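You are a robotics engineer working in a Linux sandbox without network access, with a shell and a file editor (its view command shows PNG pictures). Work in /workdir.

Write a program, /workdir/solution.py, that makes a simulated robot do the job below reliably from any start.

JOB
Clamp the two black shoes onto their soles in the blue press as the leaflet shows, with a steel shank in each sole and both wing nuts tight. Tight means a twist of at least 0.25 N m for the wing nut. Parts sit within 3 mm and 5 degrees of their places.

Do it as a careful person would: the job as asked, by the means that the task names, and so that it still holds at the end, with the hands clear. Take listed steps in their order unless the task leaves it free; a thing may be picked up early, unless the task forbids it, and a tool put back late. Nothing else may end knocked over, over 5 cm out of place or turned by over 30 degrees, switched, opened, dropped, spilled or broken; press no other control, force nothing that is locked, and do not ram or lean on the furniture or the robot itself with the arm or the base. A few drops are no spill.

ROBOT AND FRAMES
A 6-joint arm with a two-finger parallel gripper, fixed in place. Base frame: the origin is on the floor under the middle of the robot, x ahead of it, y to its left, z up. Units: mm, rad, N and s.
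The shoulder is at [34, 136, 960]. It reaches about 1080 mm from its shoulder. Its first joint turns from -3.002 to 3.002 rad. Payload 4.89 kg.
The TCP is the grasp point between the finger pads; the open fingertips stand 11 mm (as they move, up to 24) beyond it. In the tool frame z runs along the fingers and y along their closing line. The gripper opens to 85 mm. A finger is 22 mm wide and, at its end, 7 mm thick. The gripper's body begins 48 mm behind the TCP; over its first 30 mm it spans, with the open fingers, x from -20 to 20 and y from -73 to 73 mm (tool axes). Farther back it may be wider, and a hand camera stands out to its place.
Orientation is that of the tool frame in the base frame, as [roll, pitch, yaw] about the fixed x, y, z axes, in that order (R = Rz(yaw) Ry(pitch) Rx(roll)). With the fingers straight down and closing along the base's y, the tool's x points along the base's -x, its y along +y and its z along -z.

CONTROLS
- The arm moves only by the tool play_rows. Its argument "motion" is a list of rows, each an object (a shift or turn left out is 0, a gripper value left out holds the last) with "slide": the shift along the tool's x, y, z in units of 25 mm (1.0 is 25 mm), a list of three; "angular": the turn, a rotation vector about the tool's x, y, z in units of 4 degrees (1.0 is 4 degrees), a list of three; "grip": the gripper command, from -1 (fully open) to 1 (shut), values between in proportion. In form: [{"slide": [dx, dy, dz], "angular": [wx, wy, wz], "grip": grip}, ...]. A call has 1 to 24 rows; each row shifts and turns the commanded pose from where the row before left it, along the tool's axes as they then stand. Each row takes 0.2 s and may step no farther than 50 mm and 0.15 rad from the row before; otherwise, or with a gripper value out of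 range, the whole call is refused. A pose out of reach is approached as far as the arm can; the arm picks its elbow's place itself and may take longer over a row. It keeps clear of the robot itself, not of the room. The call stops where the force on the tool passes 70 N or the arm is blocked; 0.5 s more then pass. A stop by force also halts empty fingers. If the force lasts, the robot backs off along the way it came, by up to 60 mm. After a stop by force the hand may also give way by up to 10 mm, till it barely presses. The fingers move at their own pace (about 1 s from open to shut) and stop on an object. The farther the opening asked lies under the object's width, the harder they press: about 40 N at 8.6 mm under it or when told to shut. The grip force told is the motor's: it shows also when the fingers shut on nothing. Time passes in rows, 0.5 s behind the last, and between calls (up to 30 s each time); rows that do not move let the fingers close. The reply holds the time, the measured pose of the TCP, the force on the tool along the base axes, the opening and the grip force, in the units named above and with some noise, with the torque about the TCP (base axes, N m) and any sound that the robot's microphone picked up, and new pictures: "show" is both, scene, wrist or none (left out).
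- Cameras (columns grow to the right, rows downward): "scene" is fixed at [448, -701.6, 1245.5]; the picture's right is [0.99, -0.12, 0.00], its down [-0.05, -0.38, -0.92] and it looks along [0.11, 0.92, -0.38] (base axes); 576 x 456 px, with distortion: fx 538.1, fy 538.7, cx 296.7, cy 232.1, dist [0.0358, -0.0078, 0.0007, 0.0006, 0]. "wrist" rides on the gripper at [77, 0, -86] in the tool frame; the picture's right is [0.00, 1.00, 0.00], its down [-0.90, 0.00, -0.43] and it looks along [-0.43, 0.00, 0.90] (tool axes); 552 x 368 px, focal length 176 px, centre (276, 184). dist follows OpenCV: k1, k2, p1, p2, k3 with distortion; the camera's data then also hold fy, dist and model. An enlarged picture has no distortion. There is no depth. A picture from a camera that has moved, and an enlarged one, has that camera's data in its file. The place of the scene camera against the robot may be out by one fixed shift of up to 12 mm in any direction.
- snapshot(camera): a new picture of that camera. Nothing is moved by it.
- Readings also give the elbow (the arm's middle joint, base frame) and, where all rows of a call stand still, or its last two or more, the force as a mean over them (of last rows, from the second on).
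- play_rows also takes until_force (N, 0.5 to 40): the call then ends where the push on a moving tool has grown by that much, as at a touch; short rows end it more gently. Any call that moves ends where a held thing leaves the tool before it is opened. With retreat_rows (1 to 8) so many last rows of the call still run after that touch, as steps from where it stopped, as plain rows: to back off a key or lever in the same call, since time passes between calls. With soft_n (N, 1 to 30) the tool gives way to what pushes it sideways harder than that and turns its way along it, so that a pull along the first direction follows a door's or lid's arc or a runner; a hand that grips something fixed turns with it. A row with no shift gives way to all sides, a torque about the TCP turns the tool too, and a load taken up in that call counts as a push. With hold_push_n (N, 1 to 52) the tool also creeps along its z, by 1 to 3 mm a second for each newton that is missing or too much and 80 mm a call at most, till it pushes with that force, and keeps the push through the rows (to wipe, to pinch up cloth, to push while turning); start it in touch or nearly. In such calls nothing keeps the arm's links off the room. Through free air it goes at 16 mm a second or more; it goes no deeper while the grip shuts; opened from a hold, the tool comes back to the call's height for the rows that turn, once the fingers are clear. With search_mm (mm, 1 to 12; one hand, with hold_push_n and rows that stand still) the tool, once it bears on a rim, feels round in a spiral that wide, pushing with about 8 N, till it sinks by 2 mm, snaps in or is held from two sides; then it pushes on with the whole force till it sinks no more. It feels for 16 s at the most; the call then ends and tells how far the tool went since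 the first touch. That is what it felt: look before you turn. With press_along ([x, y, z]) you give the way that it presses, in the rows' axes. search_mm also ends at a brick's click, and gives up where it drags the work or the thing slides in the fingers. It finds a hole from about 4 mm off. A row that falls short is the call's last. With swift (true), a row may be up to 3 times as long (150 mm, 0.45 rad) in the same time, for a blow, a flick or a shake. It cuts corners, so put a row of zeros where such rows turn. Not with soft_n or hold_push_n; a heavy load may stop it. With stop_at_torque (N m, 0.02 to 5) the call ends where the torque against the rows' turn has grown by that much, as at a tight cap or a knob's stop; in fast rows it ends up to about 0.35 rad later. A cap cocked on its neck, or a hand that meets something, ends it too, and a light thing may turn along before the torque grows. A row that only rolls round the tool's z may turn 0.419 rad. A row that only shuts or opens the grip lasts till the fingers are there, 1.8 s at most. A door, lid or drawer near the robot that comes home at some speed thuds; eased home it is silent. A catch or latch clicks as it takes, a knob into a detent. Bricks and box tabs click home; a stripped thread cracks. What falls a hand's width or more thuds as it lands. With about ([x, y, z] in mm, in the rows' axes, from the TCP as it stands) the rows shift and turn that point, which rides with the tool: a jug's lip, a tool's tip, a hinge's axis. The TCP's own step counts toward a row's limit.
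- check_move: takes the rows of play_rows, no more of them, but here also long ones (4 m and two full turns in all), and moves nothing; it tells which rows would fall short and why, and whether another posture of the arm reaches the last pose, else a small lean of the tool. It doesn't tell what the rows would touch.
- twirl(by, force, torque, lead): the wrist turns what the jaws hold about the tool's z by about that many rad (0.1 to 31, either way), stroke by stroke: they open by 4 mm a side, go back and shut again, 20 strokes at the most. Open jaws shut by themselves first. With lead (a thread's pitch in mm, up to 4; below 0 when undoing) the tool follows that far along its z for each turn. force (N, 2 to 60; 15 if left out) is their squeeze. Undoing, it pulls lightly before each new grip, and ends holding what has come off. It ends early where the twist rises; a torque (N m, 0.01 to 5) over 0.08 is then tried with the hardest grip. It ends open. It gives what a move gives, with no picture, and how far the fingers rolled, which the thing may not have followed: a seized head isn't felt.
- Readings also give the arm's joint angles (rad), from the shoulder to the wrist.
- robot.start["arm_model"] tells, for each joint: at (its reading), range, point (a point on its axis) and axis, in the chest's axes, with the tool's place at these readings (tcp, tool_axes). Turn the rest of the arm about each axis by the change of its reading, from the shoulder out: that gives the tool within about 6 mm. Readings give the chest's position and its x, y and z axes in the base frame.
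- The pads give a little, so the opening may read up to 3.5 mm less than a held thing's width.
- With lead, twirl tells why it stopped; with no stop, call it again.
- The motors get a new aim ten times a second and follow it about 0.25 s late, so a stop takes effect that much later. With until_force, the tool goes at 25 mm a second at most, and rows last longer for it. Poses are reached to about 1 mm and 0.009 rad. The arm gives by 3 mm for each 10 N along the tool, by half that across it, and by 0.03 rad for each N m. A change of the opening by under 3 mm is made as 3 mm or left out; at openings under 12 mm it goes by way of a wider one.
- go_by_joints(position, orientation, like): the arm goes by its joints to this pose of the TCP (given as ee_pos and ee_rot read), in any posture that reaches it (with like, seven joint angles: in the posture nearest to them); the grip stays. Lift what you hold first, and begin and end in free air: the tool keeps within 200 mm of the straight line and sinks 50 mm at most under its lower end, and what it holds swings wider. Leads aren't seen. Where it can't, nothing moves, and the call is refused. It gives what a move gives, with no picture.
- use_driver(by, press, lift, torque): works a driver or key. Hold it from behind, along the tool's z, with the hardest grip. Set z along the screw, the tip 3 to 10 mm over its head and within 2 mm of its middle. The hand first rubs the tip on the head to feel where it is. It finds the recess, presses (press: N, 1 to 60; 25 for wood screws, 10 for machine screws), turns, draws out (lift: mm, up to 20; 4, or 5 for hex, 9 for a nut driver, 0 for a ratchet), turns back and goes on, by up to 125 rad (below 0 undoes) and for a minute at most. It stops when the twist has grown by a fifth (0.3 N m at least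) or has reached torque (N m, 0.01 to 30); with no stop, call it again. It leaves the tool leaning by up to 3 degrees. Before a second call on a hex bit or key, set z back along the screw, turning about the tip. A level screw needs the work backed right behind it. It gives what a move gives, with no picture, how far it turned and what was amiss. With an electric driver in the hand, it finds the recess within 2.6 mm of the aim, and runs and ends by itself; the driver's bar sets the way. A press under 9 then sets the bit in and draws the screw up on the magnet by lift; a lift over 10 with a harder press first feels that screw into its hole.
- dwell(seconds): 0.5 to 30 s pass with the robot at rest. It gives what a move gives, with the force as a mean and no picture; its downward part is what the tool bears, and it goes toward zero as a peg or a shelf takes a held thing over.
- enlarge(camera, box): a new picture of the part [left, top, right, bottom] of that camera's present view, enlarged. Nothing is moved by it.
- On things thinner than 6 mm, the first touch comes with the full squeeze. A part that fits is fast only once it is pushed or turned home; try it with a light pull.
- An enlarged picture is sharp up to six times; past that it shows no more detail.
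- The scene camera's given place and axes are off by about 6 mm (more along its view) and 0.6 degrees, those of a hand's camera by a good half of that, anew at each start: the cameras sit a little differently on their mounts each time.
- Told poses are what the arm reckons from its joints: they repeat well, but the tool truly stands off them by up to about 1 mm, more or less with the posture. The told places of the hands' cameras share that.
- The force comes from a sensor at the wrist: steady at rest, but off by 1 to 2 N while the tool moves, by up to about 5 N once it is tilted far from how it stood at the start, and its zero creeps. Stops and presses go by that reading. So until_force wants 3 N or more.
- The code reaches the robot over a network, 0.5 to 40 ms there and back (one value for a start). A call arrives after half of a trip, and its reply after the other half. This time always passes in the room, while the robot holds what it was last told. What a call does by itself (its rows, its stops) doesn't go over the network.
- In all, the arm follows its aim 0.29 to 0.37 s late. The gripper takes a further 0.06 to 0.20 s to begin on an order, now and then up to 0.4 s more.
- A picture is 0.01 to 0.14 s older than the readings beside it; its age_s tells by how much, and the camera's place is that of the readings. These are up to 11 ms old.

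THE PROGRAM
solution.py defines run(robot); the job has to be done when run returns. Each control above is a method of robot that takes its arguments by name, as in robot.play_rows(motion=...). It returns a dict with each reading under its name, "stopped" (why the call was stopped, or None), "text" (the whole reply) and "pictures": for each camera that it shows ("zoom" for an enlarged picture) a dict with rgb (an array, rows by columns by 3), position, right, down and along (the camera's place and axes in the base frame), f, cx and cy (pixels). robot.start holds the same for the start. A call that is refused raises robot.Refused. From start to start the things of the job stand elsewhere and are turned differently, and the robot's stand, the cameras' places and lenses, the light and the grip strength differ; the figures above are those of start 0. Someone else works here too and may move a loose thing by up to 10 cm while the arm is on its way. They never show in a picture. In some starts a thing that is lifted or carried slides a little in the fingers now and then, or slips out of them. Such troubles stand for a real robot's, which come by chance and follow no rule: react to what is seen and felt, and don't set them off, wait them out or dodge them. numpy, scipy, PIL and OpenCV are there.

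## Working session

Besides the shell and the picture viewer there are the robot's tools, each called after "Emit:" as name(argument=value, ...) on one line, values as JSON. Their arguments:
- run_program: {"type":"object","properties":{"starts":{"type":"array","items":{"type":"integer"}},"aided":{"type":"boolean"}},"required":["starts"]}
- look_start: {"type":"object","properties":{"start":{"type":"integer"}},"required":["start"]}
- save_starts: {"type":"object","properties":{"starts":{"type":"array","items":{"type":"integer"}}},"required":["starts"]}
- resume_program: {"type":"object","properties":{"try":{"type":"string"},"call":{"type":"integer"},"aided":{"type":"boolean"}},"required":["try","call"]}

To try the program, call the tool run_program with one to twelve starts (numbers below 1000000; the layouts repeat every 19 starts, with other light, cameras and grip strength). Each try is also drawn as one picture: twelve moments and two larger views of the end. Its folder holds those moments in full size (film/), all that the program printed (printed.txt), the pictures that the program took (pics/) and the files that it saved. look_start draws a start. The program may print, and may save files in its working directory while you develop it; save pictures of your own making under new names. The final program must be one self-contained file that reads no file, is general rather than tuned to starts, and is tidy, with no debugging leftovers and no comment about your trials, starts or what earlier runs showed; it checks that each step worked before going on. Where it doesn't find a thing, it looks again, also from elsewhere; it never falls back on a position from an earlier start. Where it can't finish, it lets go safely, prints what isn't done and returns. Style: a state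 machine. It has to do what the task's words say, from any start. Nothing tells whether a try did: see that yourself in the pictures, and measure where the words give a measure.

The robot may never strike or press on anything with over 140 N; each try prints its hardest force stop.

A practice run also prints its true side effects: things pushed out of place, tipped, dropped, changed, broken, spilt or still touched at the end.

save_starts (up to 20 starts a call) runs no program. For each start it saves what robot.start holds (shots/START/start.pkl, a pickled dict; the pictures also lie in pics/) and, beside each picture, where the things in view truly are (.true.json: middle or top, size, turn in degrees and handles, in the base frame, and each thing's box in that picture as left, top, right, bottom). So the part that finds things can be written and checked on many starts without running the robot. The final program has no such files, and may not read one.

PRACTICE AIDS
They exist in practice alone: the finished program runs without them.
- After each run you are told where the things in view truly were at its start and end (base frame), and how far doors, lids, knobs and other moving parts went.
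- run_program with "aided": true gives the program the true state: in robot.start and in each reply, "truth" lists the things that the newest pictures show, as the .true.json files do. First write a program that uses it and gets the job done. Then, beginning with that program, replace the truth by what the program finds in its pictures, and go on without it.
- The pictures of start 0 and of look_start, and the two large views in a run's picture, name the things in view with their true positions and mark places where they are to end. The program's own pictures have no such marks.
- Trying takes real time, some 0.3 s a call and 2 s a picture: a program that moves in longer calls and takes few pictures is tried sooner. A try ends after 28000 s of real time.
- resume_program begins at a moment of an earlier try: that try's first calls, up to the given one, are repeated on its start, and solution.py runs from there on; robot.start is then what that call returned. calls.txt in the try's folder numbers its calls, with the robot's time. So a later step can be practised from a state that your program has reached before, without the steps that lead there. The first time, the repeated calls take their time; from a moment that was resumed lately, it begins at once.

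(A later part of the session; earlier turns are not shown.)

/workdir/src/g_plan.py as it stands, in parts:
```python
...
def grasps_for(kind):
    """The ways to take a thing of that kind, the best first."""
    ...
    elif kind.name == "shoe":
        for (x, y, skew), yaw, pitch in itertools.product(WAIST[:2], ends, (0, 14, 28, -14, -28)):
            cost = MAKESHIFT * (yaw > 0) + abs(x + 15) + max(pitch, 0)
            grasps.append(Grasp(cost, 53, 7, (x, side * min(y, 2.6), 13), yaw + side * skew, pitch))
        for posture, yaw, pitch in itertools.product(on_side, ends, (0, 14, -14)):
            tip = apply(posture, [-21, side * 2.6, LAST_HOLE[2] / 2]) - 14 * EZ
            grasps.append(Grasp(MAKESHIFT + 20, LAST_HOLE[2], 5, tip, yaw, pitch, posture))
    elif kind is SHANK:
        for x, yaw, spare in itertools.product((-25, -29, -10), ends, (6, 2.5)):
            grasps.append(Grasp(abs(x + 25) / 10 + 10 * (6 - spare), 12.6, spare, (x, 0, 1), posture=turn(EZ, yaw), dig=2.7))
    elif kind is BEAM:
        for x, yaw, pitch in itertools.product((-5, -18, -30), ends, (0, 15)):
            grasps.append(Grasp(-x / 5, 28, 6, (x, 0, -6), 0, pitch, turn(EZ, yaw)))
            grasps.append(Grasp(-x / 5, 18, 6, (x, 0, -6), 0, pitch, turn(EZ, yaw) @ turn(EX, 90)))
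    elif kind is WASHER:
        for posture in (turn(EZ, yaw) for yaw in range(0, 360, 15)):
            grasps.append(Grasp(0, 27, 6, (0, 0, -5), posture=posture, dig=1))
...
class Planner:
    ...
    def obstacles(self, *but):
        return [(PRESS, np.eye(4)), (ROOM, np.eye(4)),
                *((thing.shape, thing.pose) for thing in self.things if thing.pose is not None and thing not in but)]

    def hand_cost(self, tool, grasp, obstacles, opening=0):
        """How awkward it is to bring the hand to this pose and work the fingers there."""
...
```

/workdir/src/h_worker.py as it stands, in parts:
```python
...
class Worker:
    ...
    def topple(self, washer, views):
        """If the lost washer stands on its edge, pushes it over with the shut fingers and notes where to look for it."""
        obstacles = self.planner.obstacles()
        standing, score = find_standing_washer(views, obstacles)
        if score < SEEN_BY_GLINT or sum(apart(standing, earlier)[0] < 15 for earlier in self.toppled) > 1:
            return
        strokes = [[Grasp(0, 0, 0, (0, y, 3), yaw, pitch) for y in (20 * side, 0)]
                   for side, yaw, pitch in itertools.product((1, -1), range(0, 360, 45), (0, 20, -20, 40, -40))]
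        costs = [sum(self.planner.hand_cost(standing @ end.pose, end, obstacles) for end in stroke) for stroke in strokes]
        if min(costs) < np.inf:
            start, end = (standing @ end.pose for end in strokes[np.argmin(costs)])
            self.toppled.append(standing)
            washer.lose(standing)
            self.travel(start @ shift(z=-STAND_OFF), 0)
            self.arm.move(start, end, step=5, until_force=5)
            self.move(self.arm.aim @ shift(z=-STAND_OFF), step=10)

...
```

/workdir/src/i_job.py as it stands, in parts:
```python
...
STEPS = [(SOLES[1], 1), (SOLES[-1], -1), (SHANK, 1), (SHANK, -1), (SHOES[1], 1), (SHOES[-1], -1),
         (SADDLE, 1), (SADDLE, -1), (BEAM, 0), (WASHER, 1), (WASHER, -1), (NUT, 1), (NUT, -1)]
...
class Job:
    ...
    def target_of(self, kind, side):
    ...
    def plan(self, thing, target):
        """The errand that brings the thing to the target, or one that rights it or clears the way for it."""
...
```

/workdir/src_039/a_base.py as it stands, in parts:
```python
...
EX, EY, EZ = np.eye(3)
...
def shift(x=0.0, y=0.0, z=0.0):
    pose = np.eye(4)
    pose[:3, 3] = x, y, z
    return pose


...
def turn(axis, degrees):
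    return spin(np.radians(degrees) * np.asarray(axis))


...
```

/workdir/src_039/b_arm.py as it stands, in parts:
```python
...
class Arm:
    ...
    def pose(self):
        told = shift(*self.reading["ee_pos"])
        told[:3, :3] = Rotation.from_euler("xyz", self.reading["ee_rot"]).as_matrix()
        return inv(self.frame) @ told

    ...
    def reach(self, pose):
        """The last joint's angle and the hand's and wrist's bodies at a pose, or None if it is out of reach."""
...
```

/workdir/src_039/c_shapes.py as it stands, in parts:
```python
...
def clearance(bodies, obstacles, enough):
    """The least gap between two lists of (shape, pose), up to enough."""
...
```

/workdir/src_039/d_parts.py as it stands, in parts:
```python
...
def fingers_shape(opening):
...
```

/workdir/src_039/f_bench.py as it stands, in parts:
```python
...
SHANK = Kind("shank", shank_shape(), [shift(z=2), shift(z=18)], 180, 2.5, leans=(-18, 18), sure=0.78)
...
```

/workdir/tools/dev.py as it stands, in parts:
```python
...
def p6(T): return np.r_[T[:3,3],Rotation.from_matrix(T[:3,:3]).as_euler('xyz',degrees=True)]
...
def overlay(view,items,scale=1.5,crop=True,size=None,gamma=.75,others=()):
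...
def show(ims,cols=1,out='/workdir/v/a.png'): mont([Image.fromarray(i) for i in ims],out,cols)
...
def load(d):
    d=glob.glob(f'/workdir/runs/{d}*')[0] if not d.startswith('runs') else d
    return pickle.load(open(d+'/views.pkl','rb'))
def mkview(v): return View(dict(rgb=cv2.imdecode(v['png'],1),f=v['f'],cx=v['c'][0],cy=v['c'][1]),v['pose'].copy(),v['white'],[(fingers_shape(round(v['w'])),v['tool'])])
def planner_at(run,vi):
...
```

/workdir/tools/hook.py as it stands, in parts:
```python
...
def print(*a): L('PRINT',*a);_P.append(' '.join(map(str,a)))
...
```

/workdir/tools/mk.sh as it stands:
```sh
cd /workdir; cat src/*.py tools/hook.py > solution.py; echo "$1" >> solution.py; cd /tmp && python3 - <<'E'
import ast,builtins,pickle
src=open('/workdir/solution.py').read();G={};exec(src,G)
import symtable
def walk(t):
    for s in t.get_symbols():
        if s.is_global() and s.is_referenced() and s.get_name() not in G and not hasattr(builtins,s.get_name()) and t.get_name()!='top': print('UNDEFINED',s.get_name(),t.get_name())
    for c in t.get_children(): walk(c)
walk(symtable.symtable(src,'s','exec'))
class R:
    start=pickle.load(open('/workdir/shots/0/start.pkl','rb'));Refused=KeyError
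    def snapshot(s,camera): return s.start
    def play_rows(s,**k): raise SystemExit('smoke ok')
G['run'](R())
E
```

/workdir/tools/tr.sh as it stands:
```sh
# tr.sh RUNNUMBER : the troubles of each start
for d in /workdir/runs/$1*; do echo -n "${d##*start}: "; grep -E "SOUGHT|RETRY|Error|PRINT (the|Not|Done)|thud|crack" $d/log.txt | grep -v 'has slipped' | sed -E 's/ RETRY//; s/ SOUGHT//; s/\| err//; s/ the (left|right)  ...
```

```bash
cd /workdir; export OMP_NUM_THREADS=1; sed -i 's/for y in (20 \* side, 0)\]/for y in (20 * side, -4 * side)]/' src/h_worker.py; cat > /tmp/a.py <<'E'
exec(open('/workdir/tools/dev.py').read())
V,F=load('039_start256');j=planner_at('039_start256',len(V)-1)
sh=[t for t in j.things if t.kind is SHANK and t.pose is None][0];sh.pose=F[-1][2];print(p6(sh.pose))
obs=j.planner.obstacles(sh)
for g in grasps_for(SHANK):
    T=sh.pose@g.pose;op=fingers_shape(g.opening)
    print(p6(T@turn(EY,180)).round(),g.opening,j.planner.hand_cost(T,g,obs),[round(clearance([(op,T@shift(z=-b))],obs,9),1) for b in (0,4,25)],j.arm.reach(T) is not None)
show([overlay(mkview(V[-1]),[(SHANK.shape,sh.pose)],crop=False,scale=1.2)])
E
python3 /tmp/a.py
```

```text
[-25.64  -6.57  22.29  -0.35   0.19  13.57]
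[-50. -12.  48.  -0.   0.  14.] 25 inf [np.float64(-1.9), np.float64(-1.6), 9] True
[  -1.   -1.   48.    0.   -0. -166.] 25 inf [np.float64(-4.8), np.float64(-4.3), 9] True
[-54. -13.  48.  -0.   0.  14.] 25 inf [np.float64(-1.9), np.float64(-0.6), 9] True
[   3.    0.   48.    0.   -0. -166.] 25 inf [np.float64(-4.8), np.float64(-4.3), 9] True
[-35.  -9.  48.  -0.   0.  14.] 25 inf [np.float64(-4.5), np.float64(-4.1), 9] True
[ -16.   -4.   48.    0.   -0. -166.] 25 inf [np.float64(-3.7), np.float64(-2.8), 9] True
[-50. -12.  48.  -0.   0.  14.] 18 inf [np.float64(-4.1), np.float64(-4.1), 9] True
[  -1.   -1.   48.    0.   -0. -166.] 18 inf [np.float64(-2.1), np.float64(-1.3), 9] True
[-54. -13.  48.  -0.   0.  14.] 18 inf [np.float64(-3.1), np.float64(-3.1), 9] True
[   3.    0.   48.    0.   -0. -166.] 18 inf [np.float64(-3.0), np.float64(-2.2), 9] True
[-35.  -9.  48.  -0.   0.  14.] 18 inf [np.float64(-4.8), np.float64(-3.8), 9] True
[ -16.   -4.   48.    0.   -0. -166.] 18 inf [np.float64(-1.7), np.float64(-0.4), 9] True
```

View /workdir/v/a.png

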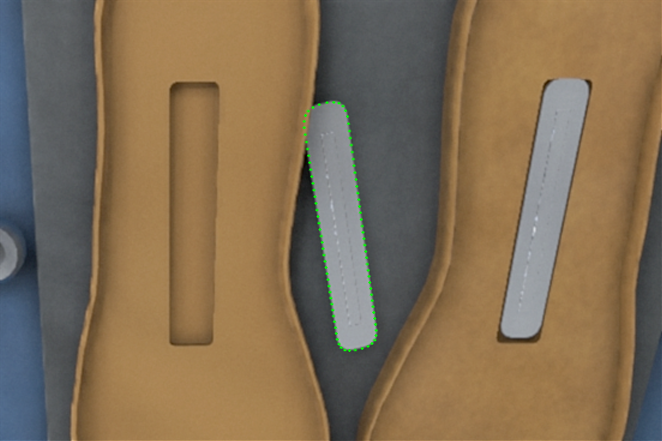

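```bash
cd /workdir; export OMP_NUM_THREADS=1; sed -i 's/itertools.product((-25, -29, -10), ends, (6, 2.5))/itertools.product((-25, -29, -17, -10), ends, (6, 2))/' src/g_plan.py; python3 /tmp/a.py | tail -8; sed -i 's/^show.*//; /^for g in/,/j.arm.reach/d' /tmp/a.py; cat >> /tmp/a.py <<'E'
for st in STEPS[:2]: j.placed[st]=[t for t in j.things if t.kind is st[0]][0]
e=j.plan(sh,j.target_of(SHANK,-1));print(e.cost,e.grasp.opening,p6(sh.pose@e.grasp.pose@turn(EY,180)),p6(e.goal))
E
python3 /tmp/a.py 2>&1 | tail -1
```

```text
[-50. -12.  48.  -0.   0.  14.] 17 inf [np.float64(-4.6), np.float64(-4.1), 9] True
[  -1.   -1.   48.    0.   -0. -166.] 17 inf [np.float64(-1.8), np.float64(-0.9), 9] True
[-54. -13.  48.  -0.   0.  14.] 17 inf [np.float64(-3.4), np.float64(-3.4), 9] True
[   3.    0.   48.    0.   -0. -166.] 17 inf [np.float64(-2.6), np.float64(-2.2), 9] True
[-42. -10.  48.  -0.   0.  14.] 17 inf [np.float64(-4.6), np.float64(-4.3), 9] True
[  -9.   -2.   48.    0.   -0. -166.] 17 inf [np.float64(-0.6), np.float64(-0.1), 9] True
[-35.  -9.  48.  -0.   0.  14.] 17 inf [np.float64(-4.3), np.float64(-4.3), 9] True
[ -16.   -4.   48.    0.   -0. -166.] 17 inf [np.float64(-1.2), np.float64(0.1), 9] True
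Retry: the shank cannot be taken as it lies
```

```bash
cd /workdir; export OMP_NUM_THREADS=1; sed -i 's/itertools.product((-25, -29, -17, -10), ends, (6, 2))/itertools.product((-25, -29, -19, -14, -10), ends, (6, 3, 1))/' src/g_plan.py; python3 /tmp/a.py 2>&1 | tail -1; python3 tools/pl.py 0 6 11 16 | cut -c1-250
```

```text
93.95306998993094 15 [ -11.98   -3.11   47.74    0.35   -0.19 -166.43] [ -80. -180.    0.    0.    0.  180.]
0 42s wingPARK x-1 0,14,-58>-180 0,14,-23 | shoe x-23 1,-28,5>50 0,-28,2 | saddPARK x76 0,-15,78>380 0,-14,-90 | saddROLL x14 0,0,180>441 45,0,0 | saddPARK x76 0,-6,98>-380 0,0,-90 | saddROLL x14 0,0,0>-457 45,0,-176
6 36s sole x-48 -1,-12,4>50 0,-12,4 | sole x-48 1,-12,-4>-50 0,-12,-4 | saddPARK x76 0,1,88>360 0,-7,90 | saddROLL x12 0,15,0>452 46,10,5 | saddROLL x14 -1,0,32>-441 -45,0,0 | wingPARK x12 0,0,83>240 0,0,90
11 19s saddROLL x0 1,15,-85>-441 46,11,-169 | wingPARK x-12 0,0,-50>-220 0,0,180
16 27s solePARK x-34 1,18,-3>260 0,18,-3 | saddROLL x14 -1,-1,-14>-440 -45,0,0 | wingPARK x12 0,0,78>480 0,0,0
```

```bash
cd /workdir; bash tools/mk.sh 2>&1 | tail -1
```

```text
smoke ok
```

Emit:
run_program(starts=[260,261,262,263,264,265,266,267,268,269], aided=true)

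```text
start 260: the program ran to its end; ended at 1695 s after 822 calls; force stops 0; side effects: none; picture: runs/040_start260/film.png
truly, at the start (base frame, mm): left gum cup sole middle [376.0, 652.0, 746.0], turned 45.0 degrees; left black shoe without sole middle [352.0, 777.0, 777.0], turned 41.0 degrees; press saddle middle [188.0, 792.0, 756.0], turned -134.0 degrees; steel shank middle [145.0, 620.0, 759.0], turned -43.0 degrees; press washer middle [206.0, 562.0, 759.0], turned -43.0 degrees; right gum cup sole middle [748.0, 288.0, 746.0], turned 44.0 degrees; right black shoe without sole middle [868.0, 261.0, 777.0], turned 44.0 degrees; press saddle middle [876.0, 115.0, 777.0], turned 57.0 degrees; steel shank middle [601.0, 178.0, 759.0], turned -48.0 degrees; press washer middle [657.0, 116.0, 759.0], turned -48.0 degrees; press beam middle [384.0, 545.0, 749.0], turned 45.0 degrees; wing nut middle [354.0, 651.0, 757.0], turned 18.0 degrees; wing nut middle [622.0, 257.0, 751.0], turned -21.0 degrees; right hardware board middle [645.0, 129.0, 752.0], turned -48.0 degrees; heel end flap of the upper middle [880.0, -24.0, 804.0], turned to -0.0 degrees (shut 110.0, open 0.0); near heel flap of the upper middle [889.0, -78.0, 806.0], turned to -0.0 degrees (shut 110.0, open 0.0)
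truly, at the end (base frame, mm): left gum cup sole middle [478.0, 459.0, 768.0], turned 45.0 degrees; left black shoe without sole middle [478.0, 459.0, 806.0], turned 45.0 degrees; press saddle middle [476.0, 460.0, 828.0], turned 45.0 degrees; press washer middle [416.0, 492.0, 878.0], turned -81.0 degrees; right gum cup sole middle [547.0, 390.0, 768.0], turned 46.0 degrees; right black shoe without sole middle [548.0, 390.0, 806.0], turned 45.0 degrees; press saddle middle [547.0, 389.0, 828.0], turned 45.0 degrees; press washer middle [581.0, 328.0, 878.0], turned -22.0 degrees; press beam middle [499.0, 410.0, 868.0], turned -45.0 degrees; wing nut middle [417.0, 492.0, 891.0], turned 125.0 degrees; wing nut middle [581.0, 328.0, 891.0], turned 126.0 degrees; leaflet middle [673.0, 585.0, 873.0], turned -45.0 degrees; right hardware board middle [645.0, 129.0, 752.0], turned -48.0 degrees
truly, parts that move: heel end flap of the upper turns from 110 (shut) to 0 (open) degrees: -0 at the start, -0 to -0 on the way, -0 at the end; near heel flap of the upper turns from 110 (shut) to 0 (open) degrees: -0 at the start, -0 to -0 on the way, -0 at the end; far heel flap of the upper turns from 110 (shut) to 0 (open) degrees: -0 at the start, -0 to -0 on the way, -0 at the end
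7 Done.

start 261: the program ran to its end; ended at 1770 s after 856 calls; force stops 0; side effects: none; picture: runs/040_start261/film.png
truly, at the start (base frame, mm): left gum cup sole middle [266.0, 694.0, 746.0], turned 46.0 degrees; left black shoe without sole middle [223.0, 797.0, 777.0], turned 44.0 degrees; press saddle middle [40.0, 792.0, 777.0], turned 44.0 degrees; steel shank middle [37.0, 665.0, 759.0], turned -38.0 degrees; press washer middle [103.0, 614.0, 759.0], turned -38.0 degrees; right gum cup sole middle [634.0, 323.0, 746.0], turned 45.0 degrees; right black shoe without sole middle [719.0, 257.0, 777.0], turned 46.0 degrees; press saddle middle [836.0, 186.0, 756.0], turned -125.0 degrees; steel shank middle [509.0, 191.0, 759.0], turned -47.0 degrees; press washer middle [567.0, 130.0, 759.0], turned -47.0 degrees; press beam middle [278.0, 580.0, 749.0], turned 45.0 degrees; wing nut middle [276.0, 714.0, 757.0], turned 123.0 degrees; wing nut middle [504.0, 300.0, 751.0], turned 134.0 degrees; right hardware board middle [554.0, 143.0, 752.0], turned -47.0 degrees; right saddle rest middle [756.0, 177.0, 766.0], turned 45.0 degrees; heel end flap of the upper middle [774.0, 11.0, 804.0], turned to -0.0 degrees (shut 110.0, open 0.0)
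truly, at the end (base frame, mm): left gum cup sole middle [372.0, 494.0, 768.0], turned 45.0 degrees; left black shoe without sole middle [373.0, 494.0, 806.0], turned 45.0 degrees; press saddle middle [371.0, 493.0, 828.0], turned 45.0 degrees; press washer middle [311.0, 528.0, 878.0], turned -68.0 degrees; right gum cup sole middle [442.0, 426.0, 768.0], turned 45.0 degrees; right black shoe without sole middle [441.0, 426.0, 806.0], turned 45.0 degrees; press saddle middle [441.0, 425.0, 828.0], turned 45.0 degrees; press washer middle [475.0, 364.0, 878.0], turned -17.0 degrees; press beam middle [393.0, 445.0, 868.0], turned 135.0 degrees; wing nut middle [475.0, 364.0, 891.0], turned 127.0 degrees; wing nut middle [311.0, 528.0, 891.0], turned -54.0 degrees; leaflet middle [567.0, 620.0, 873.0], turned -45.0 degrees; right hardware board middle [554.0, 143.0, 752.0], turned -47.0 degrees; right saddle rest middle [756.0, 177.0, 766.0], turned 45.0 degrees
truly, parts that move: heel end flap of the upper turns from 110 (shut) to 0 (open) degrees: -0 at the start, -0 to -0 on the way, -0 at the end; far heel flap of the upper turns from 110 (shut) to 0 (open) degrees: -0 at the start, -0 to -0 on the way, -0 at the end
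9 Done.

start 262: the program did not end by itself; ended at 162 s after 87 calls; force stops 0; side effects: none; picture: runs/040_start262/film.png
truly, at the start (base frame, mm): left gum cup sole middle [363.0, 642.0, 746.0], turned 45.0 degrees; left black shoe without sole middle [322.0, 744.0, 777.0], turned 44.0 degrees; press saddle middle [294.0, 834.0, 777.0], turned 45.0 degrees; steel shank middle [138.0, 630.0, 759.0], turned -42.0 degrees; press washer middle [200.0, 573.0, 759.0], turned -42.0 degrees; right gum cup sole middle [744.0, 288.0, 746.0], turned 45.0 degrees; right black shoe without sole middle [815.0, 213.0, 777.0], turned 45.0 degrees; press saddle middle [978.0, 197.0, 756.0], turned -139.0 degrees; steel shank middle [587.0, 211.0, 759.0], turned -47.0 degrees; press washer middle [644.0, 150.0, 759.0], turned -47.0 degrees; press beam middle [384.0, 545.0, 749.0], turned 45.0 degrees; wing nut middle [172.0, 726.0, 751.0], turned -157.0 degrees; wing nut middle [736.0, 301.0, 758.0], turned 129.0 degrees; left hardware board middle [186.0, 585.0, 752.0], turned -42.0 degrees
truly, at the end (base frame, mm): left gum cup sole middle [491.0, 461.0, 772.0], turned 40.0 degrees; left black shoe without sole middle [322.0, 744.0, 777.0], turned 44.0 degrees; press saddle middle [294.0, 834.0, 777.0], turned 45.0 degrees; steel shank middle [138.0, 630.0, 759.0], turned -42.0 degrees; press washer middle [200.0, 573.0, 759.0], turned -42.0 degrees; right gum cup sole middle [744.0, 288.0, 746.0], turned 45.0 degrees; right black shoe without sole middle [815.0, 213.0, 777.0], turned 45.0 degrees; press saddle middle [978.0, 197.0, 756.0], turned -139.0 degrees; steel shank middle [587.0, 211.0, 759.0], turned -47.0 degrees; press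 washer middle [644.0, 150.0, 759.0], turned -47.0 degrees; press beam middle [384.0, 545.0, 749.0], turned 45.0 degrees; wing nut middle [172.0, 726.0, 751.0], turned -157.0 degrees; wing nut middle [736.0, 301.0, 758.0], turned 129.0 degrees; leaflet middle [673.0, 585.0, 873.0], turned -45.0 degrees; left hardware board middle [186.0, 585.0, 752.0], turned -42.0 degrees; right hardware board middle [632.0, 163.0, 752.0], turned -47.0 degrees
truly, parts that move: far heel flap of the upper turns from 110 (shut) to 0 (open) degrees: -0 at the start, -0 to -0 on the way, -0 at the end; near heel flap of the upper turns from 110 (shut) to 0 (open) degrees: -0 at the start, -0 to -0 on the way, -0 at the end; heel end flap of the upper turns from 110 (shut) to 0 (open) degrees: -0 at the start, -0 to -0 on the way, -0 at the end

start 263: the program ran to its end; ended at 1815 s after 867 calls; force stops 0; side effects: none; picture: runs/040_start263/film.png
truly, at the start (base frame, mm): left gum cup sole middle [306.0, 581.0, 746.0], turned 45.0 degrees; left black shoe without sole middle [244.0, 678.0, 777.0], turned 44.0 degrees; press saddle middle [147.0, 751.0, 777.0], turned 53.0 degrees; steel shank middle [95.0, 560.0, 759.0], turned -45.0 degrees; press washer middle [155.0, 500.0, 759.0], turned -45.0 degrees; right gum cup sole middle [670.0, 217.0, 746.0], turned 45.0 degrees; right black shoe without sole middle [750.0, 139.0, 777.0], turned 44.0 degrees; press saddle middle [909.0, 128.0, 752.0], turned 31.0 degrees; steel shank middle [523.0, 110.0, 759.0], turned -45.0 degrees; press washer middle [583.0, 51.0, 759.0], turned -45.0 degrees; press beam middle [314.0, 474.0, 749.0], turned 45.0 degrees; wing nut middle [73.0, 512.0, 751.0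], turned -57.0 degrees; wing nut middle [652.0, 137.0, 751.0], turned -135.0 degrees; right hardware board middle [570.0, 64.0, 752.0], turned -45.0 degrees; right saddle rest middle [782.0, 60.0, 766.0], turned 45.0 degrees
truly, at the end (base frame, mm): left gum cup sole middle [408.0, 388.0, 768.0], turned 45.0 degrees; left black shoe without sole middle [408.0, 388.0, 806.0], turned 45.0 degrees; press saddle middle [406.0, 387.0, 828.0], turned 45.0 degrees; press washer middle [347.0, 422.0, 878.0], turned -85.0 degrees; right gum cup sole middle [478.0, 320.0, 768.0], turned 45.0 degrees; right black shoe without sole middle [477.0, 320.0, 806.0], turned 45.0 degrees; press saddle middle [477.0, 318.0, 828.0], turned 45.0 degrees; press washer middle [510.0, 258.0, 878.0], turned -5.0 degrees; press beam middle [429.0, 340.0, 868.0], turned -45.0 degrees; wing nut middle [346.0, 422.0, 891.0], turned -48.0 degrees; wing nut middle [510.0, 258.0, 891.0], turned -58.0 degrees; leaflet middle [603.0, 514.0, 873.0], turned -45.0 degrees; right hardware board middle [570.0, 64.0, 752.0], turned -45.0 degrees; right saddle rest middle [782.0, 60.0, 766.0], turned 45.0 degrees
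truly, parts that move: far heel flap of the upper turns from 110 (shut) to 0 (open) degrees: -0 at the start, -0 to -0 on the way, -0 at the end; heel end flap of the upper turns from 110 (shut) to 0 (open) degrees: -0 at the start, -0 to -0 on the way, -0 at the end
7 Done.

start 264: the program ran to its end; ended at 1854 s after 880 calls; force stops 0; side effects: none; picture: runs/040_start264/film.png
truly, at the start (base frame, mm): left gum cup sole middle [225.0, 661.0, 746.0], turned 46.0 degrees; left black shoe without sole middle [190.0, 768.0, 777.0], turned 45.0 degrees; press saddle middle [93.0, 824.0, 777.0], turned 32.0 degrees; steel shank middle [7.0, 635.0, 759.0], turned -49.0 degrees; press washer middle [62.0, 572.0, 759.0], turned -49.0 degrees; right gum cup sole middle [599.0, 288.0, 746.0], turned 45.0 degrees; right black shoe without sole middle [673.0, 209.0, 777.0], turned 44.0 degrees; press saddle middle [719.0, 94.0, 777.0], turned 40.0 degrees; steel shank middle [451.0, 179.0, 759.0], turned -44.0 degrees; press washer middle [511.0, 121.0, 759.0], turned -44.0 degrees; press beam middle [243.0, 545.0, 749.0], turned 45.0 degrees; wing nut middle [-60.0, 719.0, 751.0], turned 75.0 degrees; wing nut middle [630.0, 299.0, 757.0], turned -148.0 degrees; leaflet middle [532.0, 585.0, 873.0], turned -45.0 degrees
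truly, at the end (base frame, mm): left gum cup sole middle [337.0, 459.0, 768.0], turned 45.0 degrees; left black shoe without sole middle [337.0, 458.0, 806.0], turned 44.0 degrees; press saddle middle [335.0, 459.0, 828.0], turned 45.0 degrees; press washer middle [275.0, 493.0, 878.0], turned -70.0 degrees; right gum cup sole middle [405.0, 389.0, 768.0], turned 45.0 degrees; right black shoe without sole middle [405.0, 389.0, 806.0], turned 45.0 degrees; press saddle middle [404.0, 388.0, 828.0], turned 45.0 degrees; press washer middle [440.0, 328.0, 878.0], turned -15.0 degrees; press beam middle [357.0, 410.0, 868.0], turned 135.0 degrees; wing nut middle [439.0, 328.0, 891.0], turned 123.0 degrees; wing nut middle [275.0, 492.0, 891.0], turned -53.0 degrees; leaflet middle [532.0, 585.0, 873.0], turned -45.0 degrees; right hardware board middle [498.0, 134.0, 752.0], turned -44.0 degrees
truly, parts that move: far heel flap of the upper turns from 110 (shut) to 0 (open) degrees: -0 at the start, -0 to -0 on the way, -0 at the end; near heel flap of the upper turns from 110 (shut) to 0 (open) degrees: -0 at the start, -0 to -0 on the way, -0 at the end; heel end flap of the upper turns from 110 (shut) to 0 (open) degrees: -0 at the start, -0 to -0 on the way, -0 at the end
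9 Done.

start 265: the program ran to its end; ended at 1734 s after 849 calls; force stops 0; side effects: none; picture: runs/040_start265/film.png
truly, at the start (base frame, mm): left gum cup sole middle [376.0, 584.0, 746.0], turned 45.0 degrees; left black shoe without sole middle [301.0, 656.0, 777.0], turned 45.0 degrees; press saddle middle [248.0, 767.0, 752.0], turned -176.0 degrees; steel shank middle [146.0, 563.0, 759.0], turned -43.0 degrees; press washer middle [207.0, 505.0, 759.0], turned -43.0 degrees; right gum cup sole middle [740.0, 217.0, 746.0], turned 45.0 degrees; right black shoe without sole middle [815.0, 142.0, 777.0], turned 45.0 degrees; press saddle middle [982.0, 99.0, 753.0], turned -134.0 degrees; steel shank middle [616.0, 78.0, 759.0], turned -44.0 degrees; press washer middle [677.0, 20.0, 759.0], turned -44.0 degrees; press beam middle [378.0, 463.0, 749.0], turned 45.0 degrees; wing nut middle [74.0, 660.0, 751.0], turned 10.0 degrees; wing nut middle [479.0, 155.0, 751.0], turned 86.0 degrees; right hardware board middle [664.0, 33.0, 752.0], turned -44.0 degrees
truly, at the end (base frame, mm): left gum cup sole middle [479.0, 389.0, 768.0], turned 45.0 degrees; left black shoe without sole middle [478.0, 389.0, 806.0], turned 45.0 degrees; press saddle middle [477.0, 389.0, 828.0], turned 45.0 degrees; press washer middle [417.0, 422.0, 879.0], turned -80.0 degrees; right gum cup sole middle [548.0, 319.0, 768.0], turned 45.0 degrees; right black shoe without sole middle [548.0, 319.0, 806.0], turned 45.0 degrees; press saddle middle [547.0, 318.0, 828.0], turned 45.0 degrees; press washer middle [582.0, 257.0, 879.0], turned -7.0 degrees; press beam middle [499.0, 339.0, 869.0], turned -45.0 degrees; wing nut middle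 [581.0, 258.0, 891.0], turned 19.0 degrees; wing nut middle [417.0, 422.0, 891.0], turned -160.0 degrees; leaflet middle [673.0, 514.0, 873.0], turned -45.0 degrees; right hardware board middle [664.0, 33.0, 752.0], turned -44.0 degrees
truly, parts that move: far heel flap of the upper turns from 110 (shut) to 0 (open) degrees: -0 at the start, -0 to -0 on the way, -0 at the end; heel end flap of the upper turns from 110 (shut) to 0 (open) degrees: -0 at the start, -0 to -0 on the way, -0 at the end
7 Done.

start 266: the program ran to its end; ended at 1784 s after 845 calls; force stops 0; side effects: none; picture: runs/040_start266/film.png
truly, at the start (base frame, mm): left gum cup sole middle [341.0, 546.0, 746.0], turned 45.0 degrees; left black shoe without sole middle [306.0, 667.0, 777.0], turned 48.0 degrees; press saddle middle [204.0, 731.0, 752.0], turned -147.0 degrees; steel shank middle [130.0, 524.0, 759.0], turned -45.0 degrees; press washer middle [190.0, 465.0, 759.0], turned -45.0 degrees; right gum cup sole middle [709.0, 179.0, 746.0], turned 44.0 degrees; right black shoe without sole middle [786.0, 102.0, 777.0], turned 45.0 degrees; press saddle middle [786.0, -93.0, 756.0], turned 53.0 degrees; steel shank middle [585.0, 68.0, 759.0], turned -48.0 degrees; press washer middle [641.0, 5.0, 759.0], turned -48.0 degrees; press beam middle [335.0, 430.0, 749.0], turned 46.0 degrees; wing nut middle [66.0, 598.0, 751.0], turned -28.0 degrees; wing nut middle [699.0, 187.0, 757.0], turned 10.0 degrees; right hardware board middle [629.0, 19.0, 752.0], turned -48.0 degrees
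truly, at the end (base frame, mm): left gum cup sole middle [443.0, 353.0, 768.0], turned 45.0 degrees; left black shoe without sole middle [444.0, 352.0, 806.0], turned 45.0 degrees; press saddle middle [442.0, 352.0, 828.0], turned 45.0 degrees; press washer middle [382.0, 387.0, 878.0], turned -82.0 degrees; right gum cup sole middle [513.0, 284.0, 768.0], turned 45.0 degrees; right black shoe without sole middle [512.0, 284.0, 806.0], turned 45.0 degrees; press saddle middle [513.0, 283.0, 828.0], turned 45.0 degrees; press washer middle [546.0, 222.0, 878.0], turned -14.0 degrees; press beam middle [464.0, 304.0, 868.0], turned -45.0 degrees; wing nut middle [546.0, 222.0, 891.0], turned -52.0 degrees; wing nut middle [381.0, 386.0, 891.0], turned 129.0 degrees; leaflet middle [638.0, 479.0, 873.0], turned -45.0 degrees; right hardware board middle [629.0, 19.0, 752.0], turned -48.0 degrees
truly, parts that move: far heel flap of the upper turns from 110 (shut) to 0 (open) degrees: -0 at the start, -0 to -0 on the way, -0 at the end; near heel flap of the upper turns from 110 (shut) to 0 (open) degrees: -0 at the start, -0 to -0 on the way, -0 at the end; heel end flap of the upper turns from 110 (shut) to 0 (open) degrees: -0 at the start, -0 to -0 on the way, -0 at the end
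7 Done.

start 267: the program ran to its end; ended at 1881 s after 895 calls; force stops 0; side effects: none; picture: runs/040_start267/film.png
truly, at the start (base frame, mm): left gum cup sole middle [412.0, 617.0, 746.0], turned 45.0 degrees; left black shoe without sole middle [332.0, 682.0, 777.0], turned 47.0 degrees; press saddle middle [181.0, 693.0, 752.0], turned -142.0 degrees; steel shank middle [201.0, 595.0, 759.0], turned -45.0 degrees; press washer middle [261.0, 536.0, 759.0], turned -45.0 degrees; right gum cup sole middle [776.0, 253.0, 746.0], turned 45.0 degrees; right black shoe without sole middle [864.0, 189.0, 777.0], turned 49.0 degrees; press saddle middle [981.0, 79.0, 753.0], turned -143.0 degrees; steel shank middle [639.0, 125.0, 759.0], turned -44.0 degrees; press washer middle [700.0, 67.0, 759.0], turned -44.0 degrees; press beam middle [420.0, 509.0, 749.0], turned 45.0 degrees; wing nut middle [325.0, 522.0, 758.0], turned -89.0 degrees; wing nut middle [665.0, 205.0, 751.0], turned -105.0 degrees
truly, at the end (base frame, mm): left gum cup sole middle [514.0, 424.0, 768.0], turned 45.0 degrees; left black shoe without sole middle [514.0, 424.0, 806.0], turned 45.0 degrees; press saddle middle [512.0, 424.0, 828.0], turned 45.0 degrees; press washer middle [452.0, 457.0, 878.0], turned -83.0 degrees; right gum cup sole middle [583.0, 355.0, 768.0], turned 45.0 degrees; right black shoe without sole middle [584.0, 355.0, 806.0], turned 45.0 degrees; press saddle middle [584.0, 353.0, 828.0], turned 45.0 degrees; press washer middle [617.0, 293.0, 878.0], turned -7.0 degrees; press beam middle [535.0, 375.0, 868.0], turned -45.0 degrees; wing nut middle [616.0, 293.0, 891.0], turned -56.0 degrees; wing nut middle [452.0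, 457.0, 891.0], turned -53.0 degrees; leaflet middle [709.0, 550.0, 873.0], turned -45.0 degrees; right hardware board middle [687.0, 79.0, 752.0], turned -44.0 degrees
truly, parts that move: far heel flap of the upper turns from 110 (shut) to 0 (open) degrees: -0 at the start, -0 to -0 on the way, -0 at the end; near heel flap of the upper turns from 110 (shut) to 0 (open) degrees: -0 at the start, -0 to -0 on the way, -0 at the end; heel end flap of the upper turns from 110 (shut) to 0 (open) degrees: -0 at the start, -0 to -0 on the way, -0 at the end
9 Done.

start 268: the program ran to its end; ended at 1658 s after 815 calls; force stops 0; side effects: none; picture: runs/040_start268/film.png
truly, at the start (base frame, mm): left gum cup sole middle [270.0, 617.0, 746.0], turned 45.0 degrees; left black shoe without sole middle [200.0, 694.0, 777.0], turned 48.0 degrees; press saddle middle [76.0, 722.0, 752.0], turned -130.0 degrees; steel shank middle [58.0, 584.0, 759.0], turned -47.0 degrees; press washer middle [116.0, 522.0, 759.0], turned -47.0 degrees; right gum cup sole middle [634.0, 253.0, 746.0], turned 45.0 degrees; right black shoe without sole middle [702.0, 175.0, 777.0], turned 46.0 degrees; press saddle middle [709.0, -23.0, 752.0], turned 38.0 degrees; steel shank middle [484.0, 152.0, 759.0], turned -46.0 degrees; press washer middle [543.0, 91.0, 759.0], turned -46.0 degrees; press beam middle [278.0, 509.0, 749.0], turned 45.0 degrees; wing nut middle [251.0, 599.0, 757.0], turned 165.0 degrees; wing nut middle [633.0, 6.0, 751.0], turned -125.0 degrees; leaflet middle [567.0, 550.0, 873.0], turned -45.0 degrees
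truly, at the end (base frame, mm): left gum cup sole middle [373.0, 423.0, 768.0], turned 45.0 degrees; left black shoe without sole middle [373.0, 423.0, 806.0], turned 45.0 degrees; press saddle middle [372.0, 422.0, 828.0], turned 45.0 degrees; press washer middle [311.0, 457.0, 879.0], turned -70.0 degrees; right gum cup sole middle [443.0, 355.0, 768.0], turned 46.0 degrees; right black shoe without sole middle [443.0, 355.0, 806.0], turned 46.0 degrees; press saddle middle [443.0, 353.0, 828.0], turned 45.0 degrees; press washer middle [475.0, 293.0, 879.0], turned -9.0 degrees; press beam middle [394.0, 374.0, 869.0], turned -45.0 degrees; wing nut middle [311.0, 457.0, 891.0], turned -160.0 degrees; wing nut middle [475.0, 293.0, 891.0], turned 17.0 degrees; leaflet middle [567.0, 550.0, 873.0], turned -45.0 degrees; right hardware board middle [530.0, 104.0, 752.0], turned -46.0 degrees; right saddle rest middle [746.0, 95.0, 766.0], turned 45.0 degrees
truly, parts that move: heel end flap of the upper turns from 110 (shut) to 0 (open) degrees: -0 at the start, -0 to -0 on the way, -0 at the end; far heel flap of the upper turns from 110 (shut) to 0 (open) degrees: -0 at the start, -0 to -0 on the way, -0 at the end; near heel flap of the upper turns from 110 (shut) to 0 (open) degrees: -0 at the start, -0 to -0 on the way, -0 at the end
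7 Done.

start 269: the program ran to its end; ended at 1955 s after 950 calls; force stops 0; side effects: none; picture: runs/040_start269/film.png
truly, at the start (base frame, mm): left gum cup sole middle [278.0, 560.0, 746.0], turned 45.0 degrees; left black shoe without sole middle [207.0, 642.0, 777.0], turned 44.0 degrees; press saddle middle [54.0, 684.0, 752.0], turned -150.0 degrees; steel shank middle [60.0, 524.0, 759.0], turned -45.0 degrees; press washer middle [119.0, 465.0, 759.0], turned -45.0 degrees; right gum cup sole middle [634.0, 182.0, 746.0], turned 45.0 degrees; right black shoe without sole middle [709.0, 107.0, 777.0], turned 45.0 degrees; press saddle middle [788.0, 14.0, 759.0], turned -30.0 degrees; steel shank middle [502.0, 76.0, 759.0], turned -47.0 degrees; press washer middle [559.0, 15.0, 759.0], turned -47.0 degrees; press beam middle [278.0, 439.0, 749.0], turned 45.0 degrees; wing nut middle [275.0, 549.0, 757.0], turned -170.0 degrees; wing nut middle [715.0, -96.0, 751.0], turned 92.0 degrees; right hardware board middle [547.0, 28.0, 752.0], turned -47.0 degrees; leaflet middle [567.0, 479.0, 873.0], turned -45.0 degrees; right saddle rest middle [746.0, 24.0, 766.0], turned 45.0 degrees
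truly, at the end (base frame, mm): left gum cup sole middle [372.0, 354.0, 768.0], turned 45.0 degrees; left black shoe without sole middle [373.0, 354.0, 806.0], turned 45.0 degrees; press saddle middle [371.0, 353.0, 828.0], turned 45.0 degrees; press washer middle [310.0, 386.0, 878.0], turned -64.0 degrees; right gum cup sole middle [441.0, 284.0, 768.0], turned 45.0 degrees; right black shoe without sole middle [440.0, 283.0, 806.0], turned 45.0 degrees; press saddle middle [440.0, 282.0, 828.0], turned 45.0 degrees; press washer middle [475.0, 223.0, 878.0], turned -10.0 degrees; press beam middle [393.0, 304.0, 868.0], turned -45.0 degrees; wing nut middle [311.0, 386.0, 891.0], turned -52.0 degrees; wing nut middle [475.0, 222.0, 891.0], turned 129.0 degrees; leaflet middle [567.0, 479.0, 873.0], turned -45.0 degrees; right hardware board middle [547.0, 28.0, 752.0], turned -47.0 degrees; right saddle rest middle [746.0, 24.0, 766.0], turned 45.0 degrees
truly, parts that move: near heel flap of the upper turns from 110 (shut) to 0 (open) degrees: -0 at the start, -0 to -0 on the way, -0 at the end; heel end flap of the upper turns from 110 (shut) to 0 (open) degrees: -0 at the start, -0 to -0 on the way, -0 at the end; far heel flap of the upper turns from 110 (shut) to 0 (open) degrees: -0 at the start, -0 to -0 on the way, -0 at the end
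10 Done.
```

```bash
cd /workdir; bash tools/tr.sh 040 | cut -c1-600; ls runs/040_start262; tail -c 600 runs/040_start262/printed.txt; tail -22 runs/040_start262/log.txt | cut -c1-220; tail -3 runs/040_start262/calls.txt | cut -c1-200
```

```text
260: 771 0.63;801 0.58;819 0.54;822 Done.;
261:  69 something is in way to sole; 88 sole [ 66 265 1] true ([95, 276, 6], 0) found 0 [ 0.3 -0.3 0.6] 0.3 ;434 saddle is not where it should be;451 saddle [ 50 -447 38] true ([49, -459, 37], 0) found 1 [-0.7 -0.8 -0.1] -0.0 ;807 0.70;835 0.74;+856 Done.;
262:  44 something is in way to sole; 63 sole [ 47 261 1] true ([76, 271, 7], 0) found 0 [-0.6 0.5 0.4] 0.0 ; 84 thud;
263:  66 wing nut [ -4 -301 11] true ([-4, -301, 11], 0) NOT FOUND;102 wing nut [-150 373 0] true ([-149, 373, 11], 0) found 0 [-0.8 -0.4 -0.7] 0.5 ;822 0.65;846 0.54;864 0.61;867 Done.;
264: 305 saddle [ 47 291 97] true ([36, 358, 11], 90) found 90 [ 0.1 -0.8 0.6] 0.4 ;479 beam [ -7 175 136] true ([-4, 177, 8], 0) found 0 [ 0.4 -0.9 0.4] 0.1 ;831 0.59;859 0.75;877 0.88;880 Done.;
265:  93 wing nut [-165 -116 0] true ([-164, -116, 11], 0) found 0 [-0.2 -0.4 -0.6] 0.4 ;802 0.55;828 0.60;846 0.57;849 Done.;
266: 796 0.53;824 0.62;842 0.57;845 Done.;
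267: 437 saddle lies otherwise than expected;479 saddle [ 36 -468 66] true ([34, -468, 37], 0) found 1 [-0.5 -2.1 0.3] 0.3 ;846 0.59;874 0.73;892 0.66;895 Done.;
268: 768 0.57;794 0.55;812 0.57;815 Done.;
269:  67 wing nut [ 70 256 36] true ([62, 264, 16], 13) found 13 [-0.3 -0.2 0.3] 0.1 ;108 sole is not where it should be;127 sole [ 80 262 0] true ([152, 276, 6], 0) found 0 [ 0.6 -0.6 0.5] 0.5 ;282 thud;301 shoe [ 53 242 121] true ([65, 282, 37], 0) found 1 [ 0.2 -0.1 0.8] 0.4 ;901 0.57;929 0.52;947 0.57;950 Done.;
calls.txt
film
film.png
log.txt
pics
printed.txt
solution.py
 49    play  27.7 190.3 260.3 -0.0 -0.0 0.1 w 85.1 ff 0.1 F [-0.4  0.1 -0.4] M [-0.02, -0.11, -0.01] 
 57   #20 search sole v [11] 75.4 271.8 1.7 -0.3 -0.2 -1.2 s=0.83 | err [-0.8  0.5  0.7] -0.2 tilt 0
 63   #21 search sole v [13] 75.5 271.8 1.4 -0.1 0.1 -0.9 s=0.82 | err [-0.6  0.5  0.4] 0.0 tilt 0
 63 SOUGHT sole [ 47 261   1] true ([76, 271, 7], 0) found 0 | err [-0.6  0.5  0.4] 0.0 
 63 == CHECK cpu 73 
 69   #23 settle sole v [15] 75.5 271.7 1.1 0.0 -0.0 -1.0 s=0.82 | err [-0.6  0.4  0.1] 0.0 tilt 0
 69 == CHOOSE cpu 73 
 69 == FETCH cpu 74 
 69 TAKE sole 75.5 271.7 1.1 0.0 -0.0 -1.0 tool 23.5 273.7 24.2 0.0 -12.0 3.0 w 59.6 cpu 74
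 72   #25 settle sole v [16] 75.3 271.7 0.7 0.0 0.0 -1.0 s=0.81 | err [-0.8  0.4 -0.3] -0.0 tilt 0
 73    play  8.7 272.7 93.2 0.3 -11.9 2.8 w 71.0 ff 0.0 F [-0.  -0.   0.3] M [-0.0, 0.01, -0.0] 
 74    play {'until_force': 10} 18.6 273.7 47.7 0.3 -11.8 2.8 w 71.0 ff 0.2 F [-0.5  0.2  0.4] M [-0.01, -0.04, 0.0] 
 76   #26 settle sole v [17] 75.3 271.6 0.5 0.0 0.0 -1.0 s=0.81 | err [-0.8  0.3 -0.5] -0.0 tilt 0
 77    play {'until_force': 6} 23.7 273.6 22.8 0.3 -11.8 2.8 w 71.0 ff 0.0 F [-0.4  0.3  0.5] M [-0.04, -0.02, -0.0] 
 79   #27 settle sole v [18] 75.4 271.6 0.6 0.0 0.0 -1.0 s=0.80 | err [-0.8  0.3 -0.5] -0.0 tilt 0
 80    play  23.2 273.9 25.0 -0.1 -11.8 2.9 w 50.0 ff 41.6 F [-1.7 -0.2  3.7] M [0.04, -0.16, -0.02] 
 83   #28 held 0.78 0.4 [-0.5 -0.0 0.4 -0.2 -0.1 0.1] sole v [19] 76.0 272.9 28.4 -0.1 -0.4 -0.1 s=0.70 | err [-0.8  0.9 -0.6] 0.9 tilt 0
 83 == PLACE cpu 75 0.0 50.0 22.1 0.0 0.0 0.0 tool -52.0 51.1 45.1 0.0 -12.0 4.0
 84    play  -51.8 51.3 142.4 0.3 -11.9 2.9 w 16.3 ff 0.6 F [-0.3 -0.1  0.4] M [0.01, -0.01, 0.02] stopped in row 20: the held thing left the tool; the commanded pose is now the measured on heard: thud
 85 RETRY the sole has slipped out of the fingers
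 85 PRINT PLACE: the sole has slipped out of the fingers
 85 == RECOVER cpu 75 
85 159.3 s play_rows
86 160.5 s play_rows
87 161.8 s play_rows
```

```bash
cd /workdir; free -m; nproc; cat /sys/fs/cgroup/memory.max /sys/fs/cgroup/memory.events /sys/fs/cgroup/memory.peak 2>&1 | head; dmesg 2>/dev/null | tail -5; df -h /workdir /tmp | cat; du -sh runs; ls -la --time-style=full-iso runs/040_start262 runs/039_start251 runs/039_start259 runs/040_start260 | cut -c24-
```

```text
               total        used        free      shared  buff/cache   available
Mem:            3984         401        3218          13         612        3583
Swap:              0           0           0
2
cat: /sys/fs/cgroup/memory.max: No such file or directory
cat: /sys/fs/cgroup/memory.events: No such file or directory
cat: /sys/fs/cgroup/memory.peak: No such file or directory
Filesystem      Size  Used Avail Use% Mounted on
/dev/vda        252G   12G   70G  14% /
/dev/vda        252G   12G   70G  14% /
9.5G	runs


ent   4096 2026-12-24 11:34:42.987553509 +0000 .
ent   4096 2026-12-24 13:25:33.827250991 +0000 ..
ent   4096 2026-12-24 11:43:13.487530583 +0000 .link
ent   6538 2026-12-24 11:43:14.847530522 +0000 log.txt
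ent   4096 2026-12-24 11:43:13.483332519 +0000 pics
ent      0 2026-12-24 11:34:42.627745289 +0000 printed.txt
ent 111841 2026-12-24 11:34:42.257924576 +0000 solution.py



ent   4096 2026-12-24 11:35:02.807552619 +0000 .
ent   4096 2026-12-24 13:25:33.827250991 +0000 ..
ent   4096 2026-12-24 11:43:14.951530518 +0000 .link
ent   4059 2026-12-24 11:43:13.759530571 +0000 log.txt
ent   4096 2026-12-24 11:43:14.942956393 +0000 pics
ent      0 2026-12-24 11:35:02.099552651 +0000 printed.txt
ent 111841 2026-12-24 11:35:01.391962359 +0000 solution.py



ent     4096 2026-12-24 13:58:08.247163220 +0000 .
ent     4096 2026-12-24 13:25:33.827250991 +0000 ..
ent    17898 1970-01-01 00:00:00.000000000 +0000 calls.txt
ent     4096 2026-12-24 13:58:08.191163223 +0000 film
ent  1564922 1970-01-01 00:00:00.000000000 +0000 film.png
ent    47706 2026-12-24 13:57:28.307165014 +0000 log.txt
ent    12288 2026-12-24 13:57:25.215165153 +0000 pics
ent        8 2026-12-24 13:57:28.307165014 +0000 printed.txt
ent   115166 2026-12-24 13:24:57.555252620 +0000 solution.py
ent 45924847 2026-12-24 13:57:28.343165012 +0000 views.pkl



ent    4096 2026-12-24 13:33:28.727229664 +0000 .
ent    4096 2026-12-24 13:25:33.827250991 +0000 ..
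ent    1711 1970-01-01 00:00:00.000000000 +0000 calls.txt
ent    4096 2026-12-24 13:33:27.967229698 +0000 film
ent 1496525 1970-01-01 00:00:00.000000000 +0000 film.png
ent    4802 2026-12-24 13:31:14.959235671 +0000 log.txt
ent    4096 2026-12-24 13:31:08.060840151 +0000 pics
ent       0 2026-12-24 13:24:56.901959980 +0000 printed.txt
ent  115166 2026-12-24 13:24:56.558727067 +0000 solution.py
```

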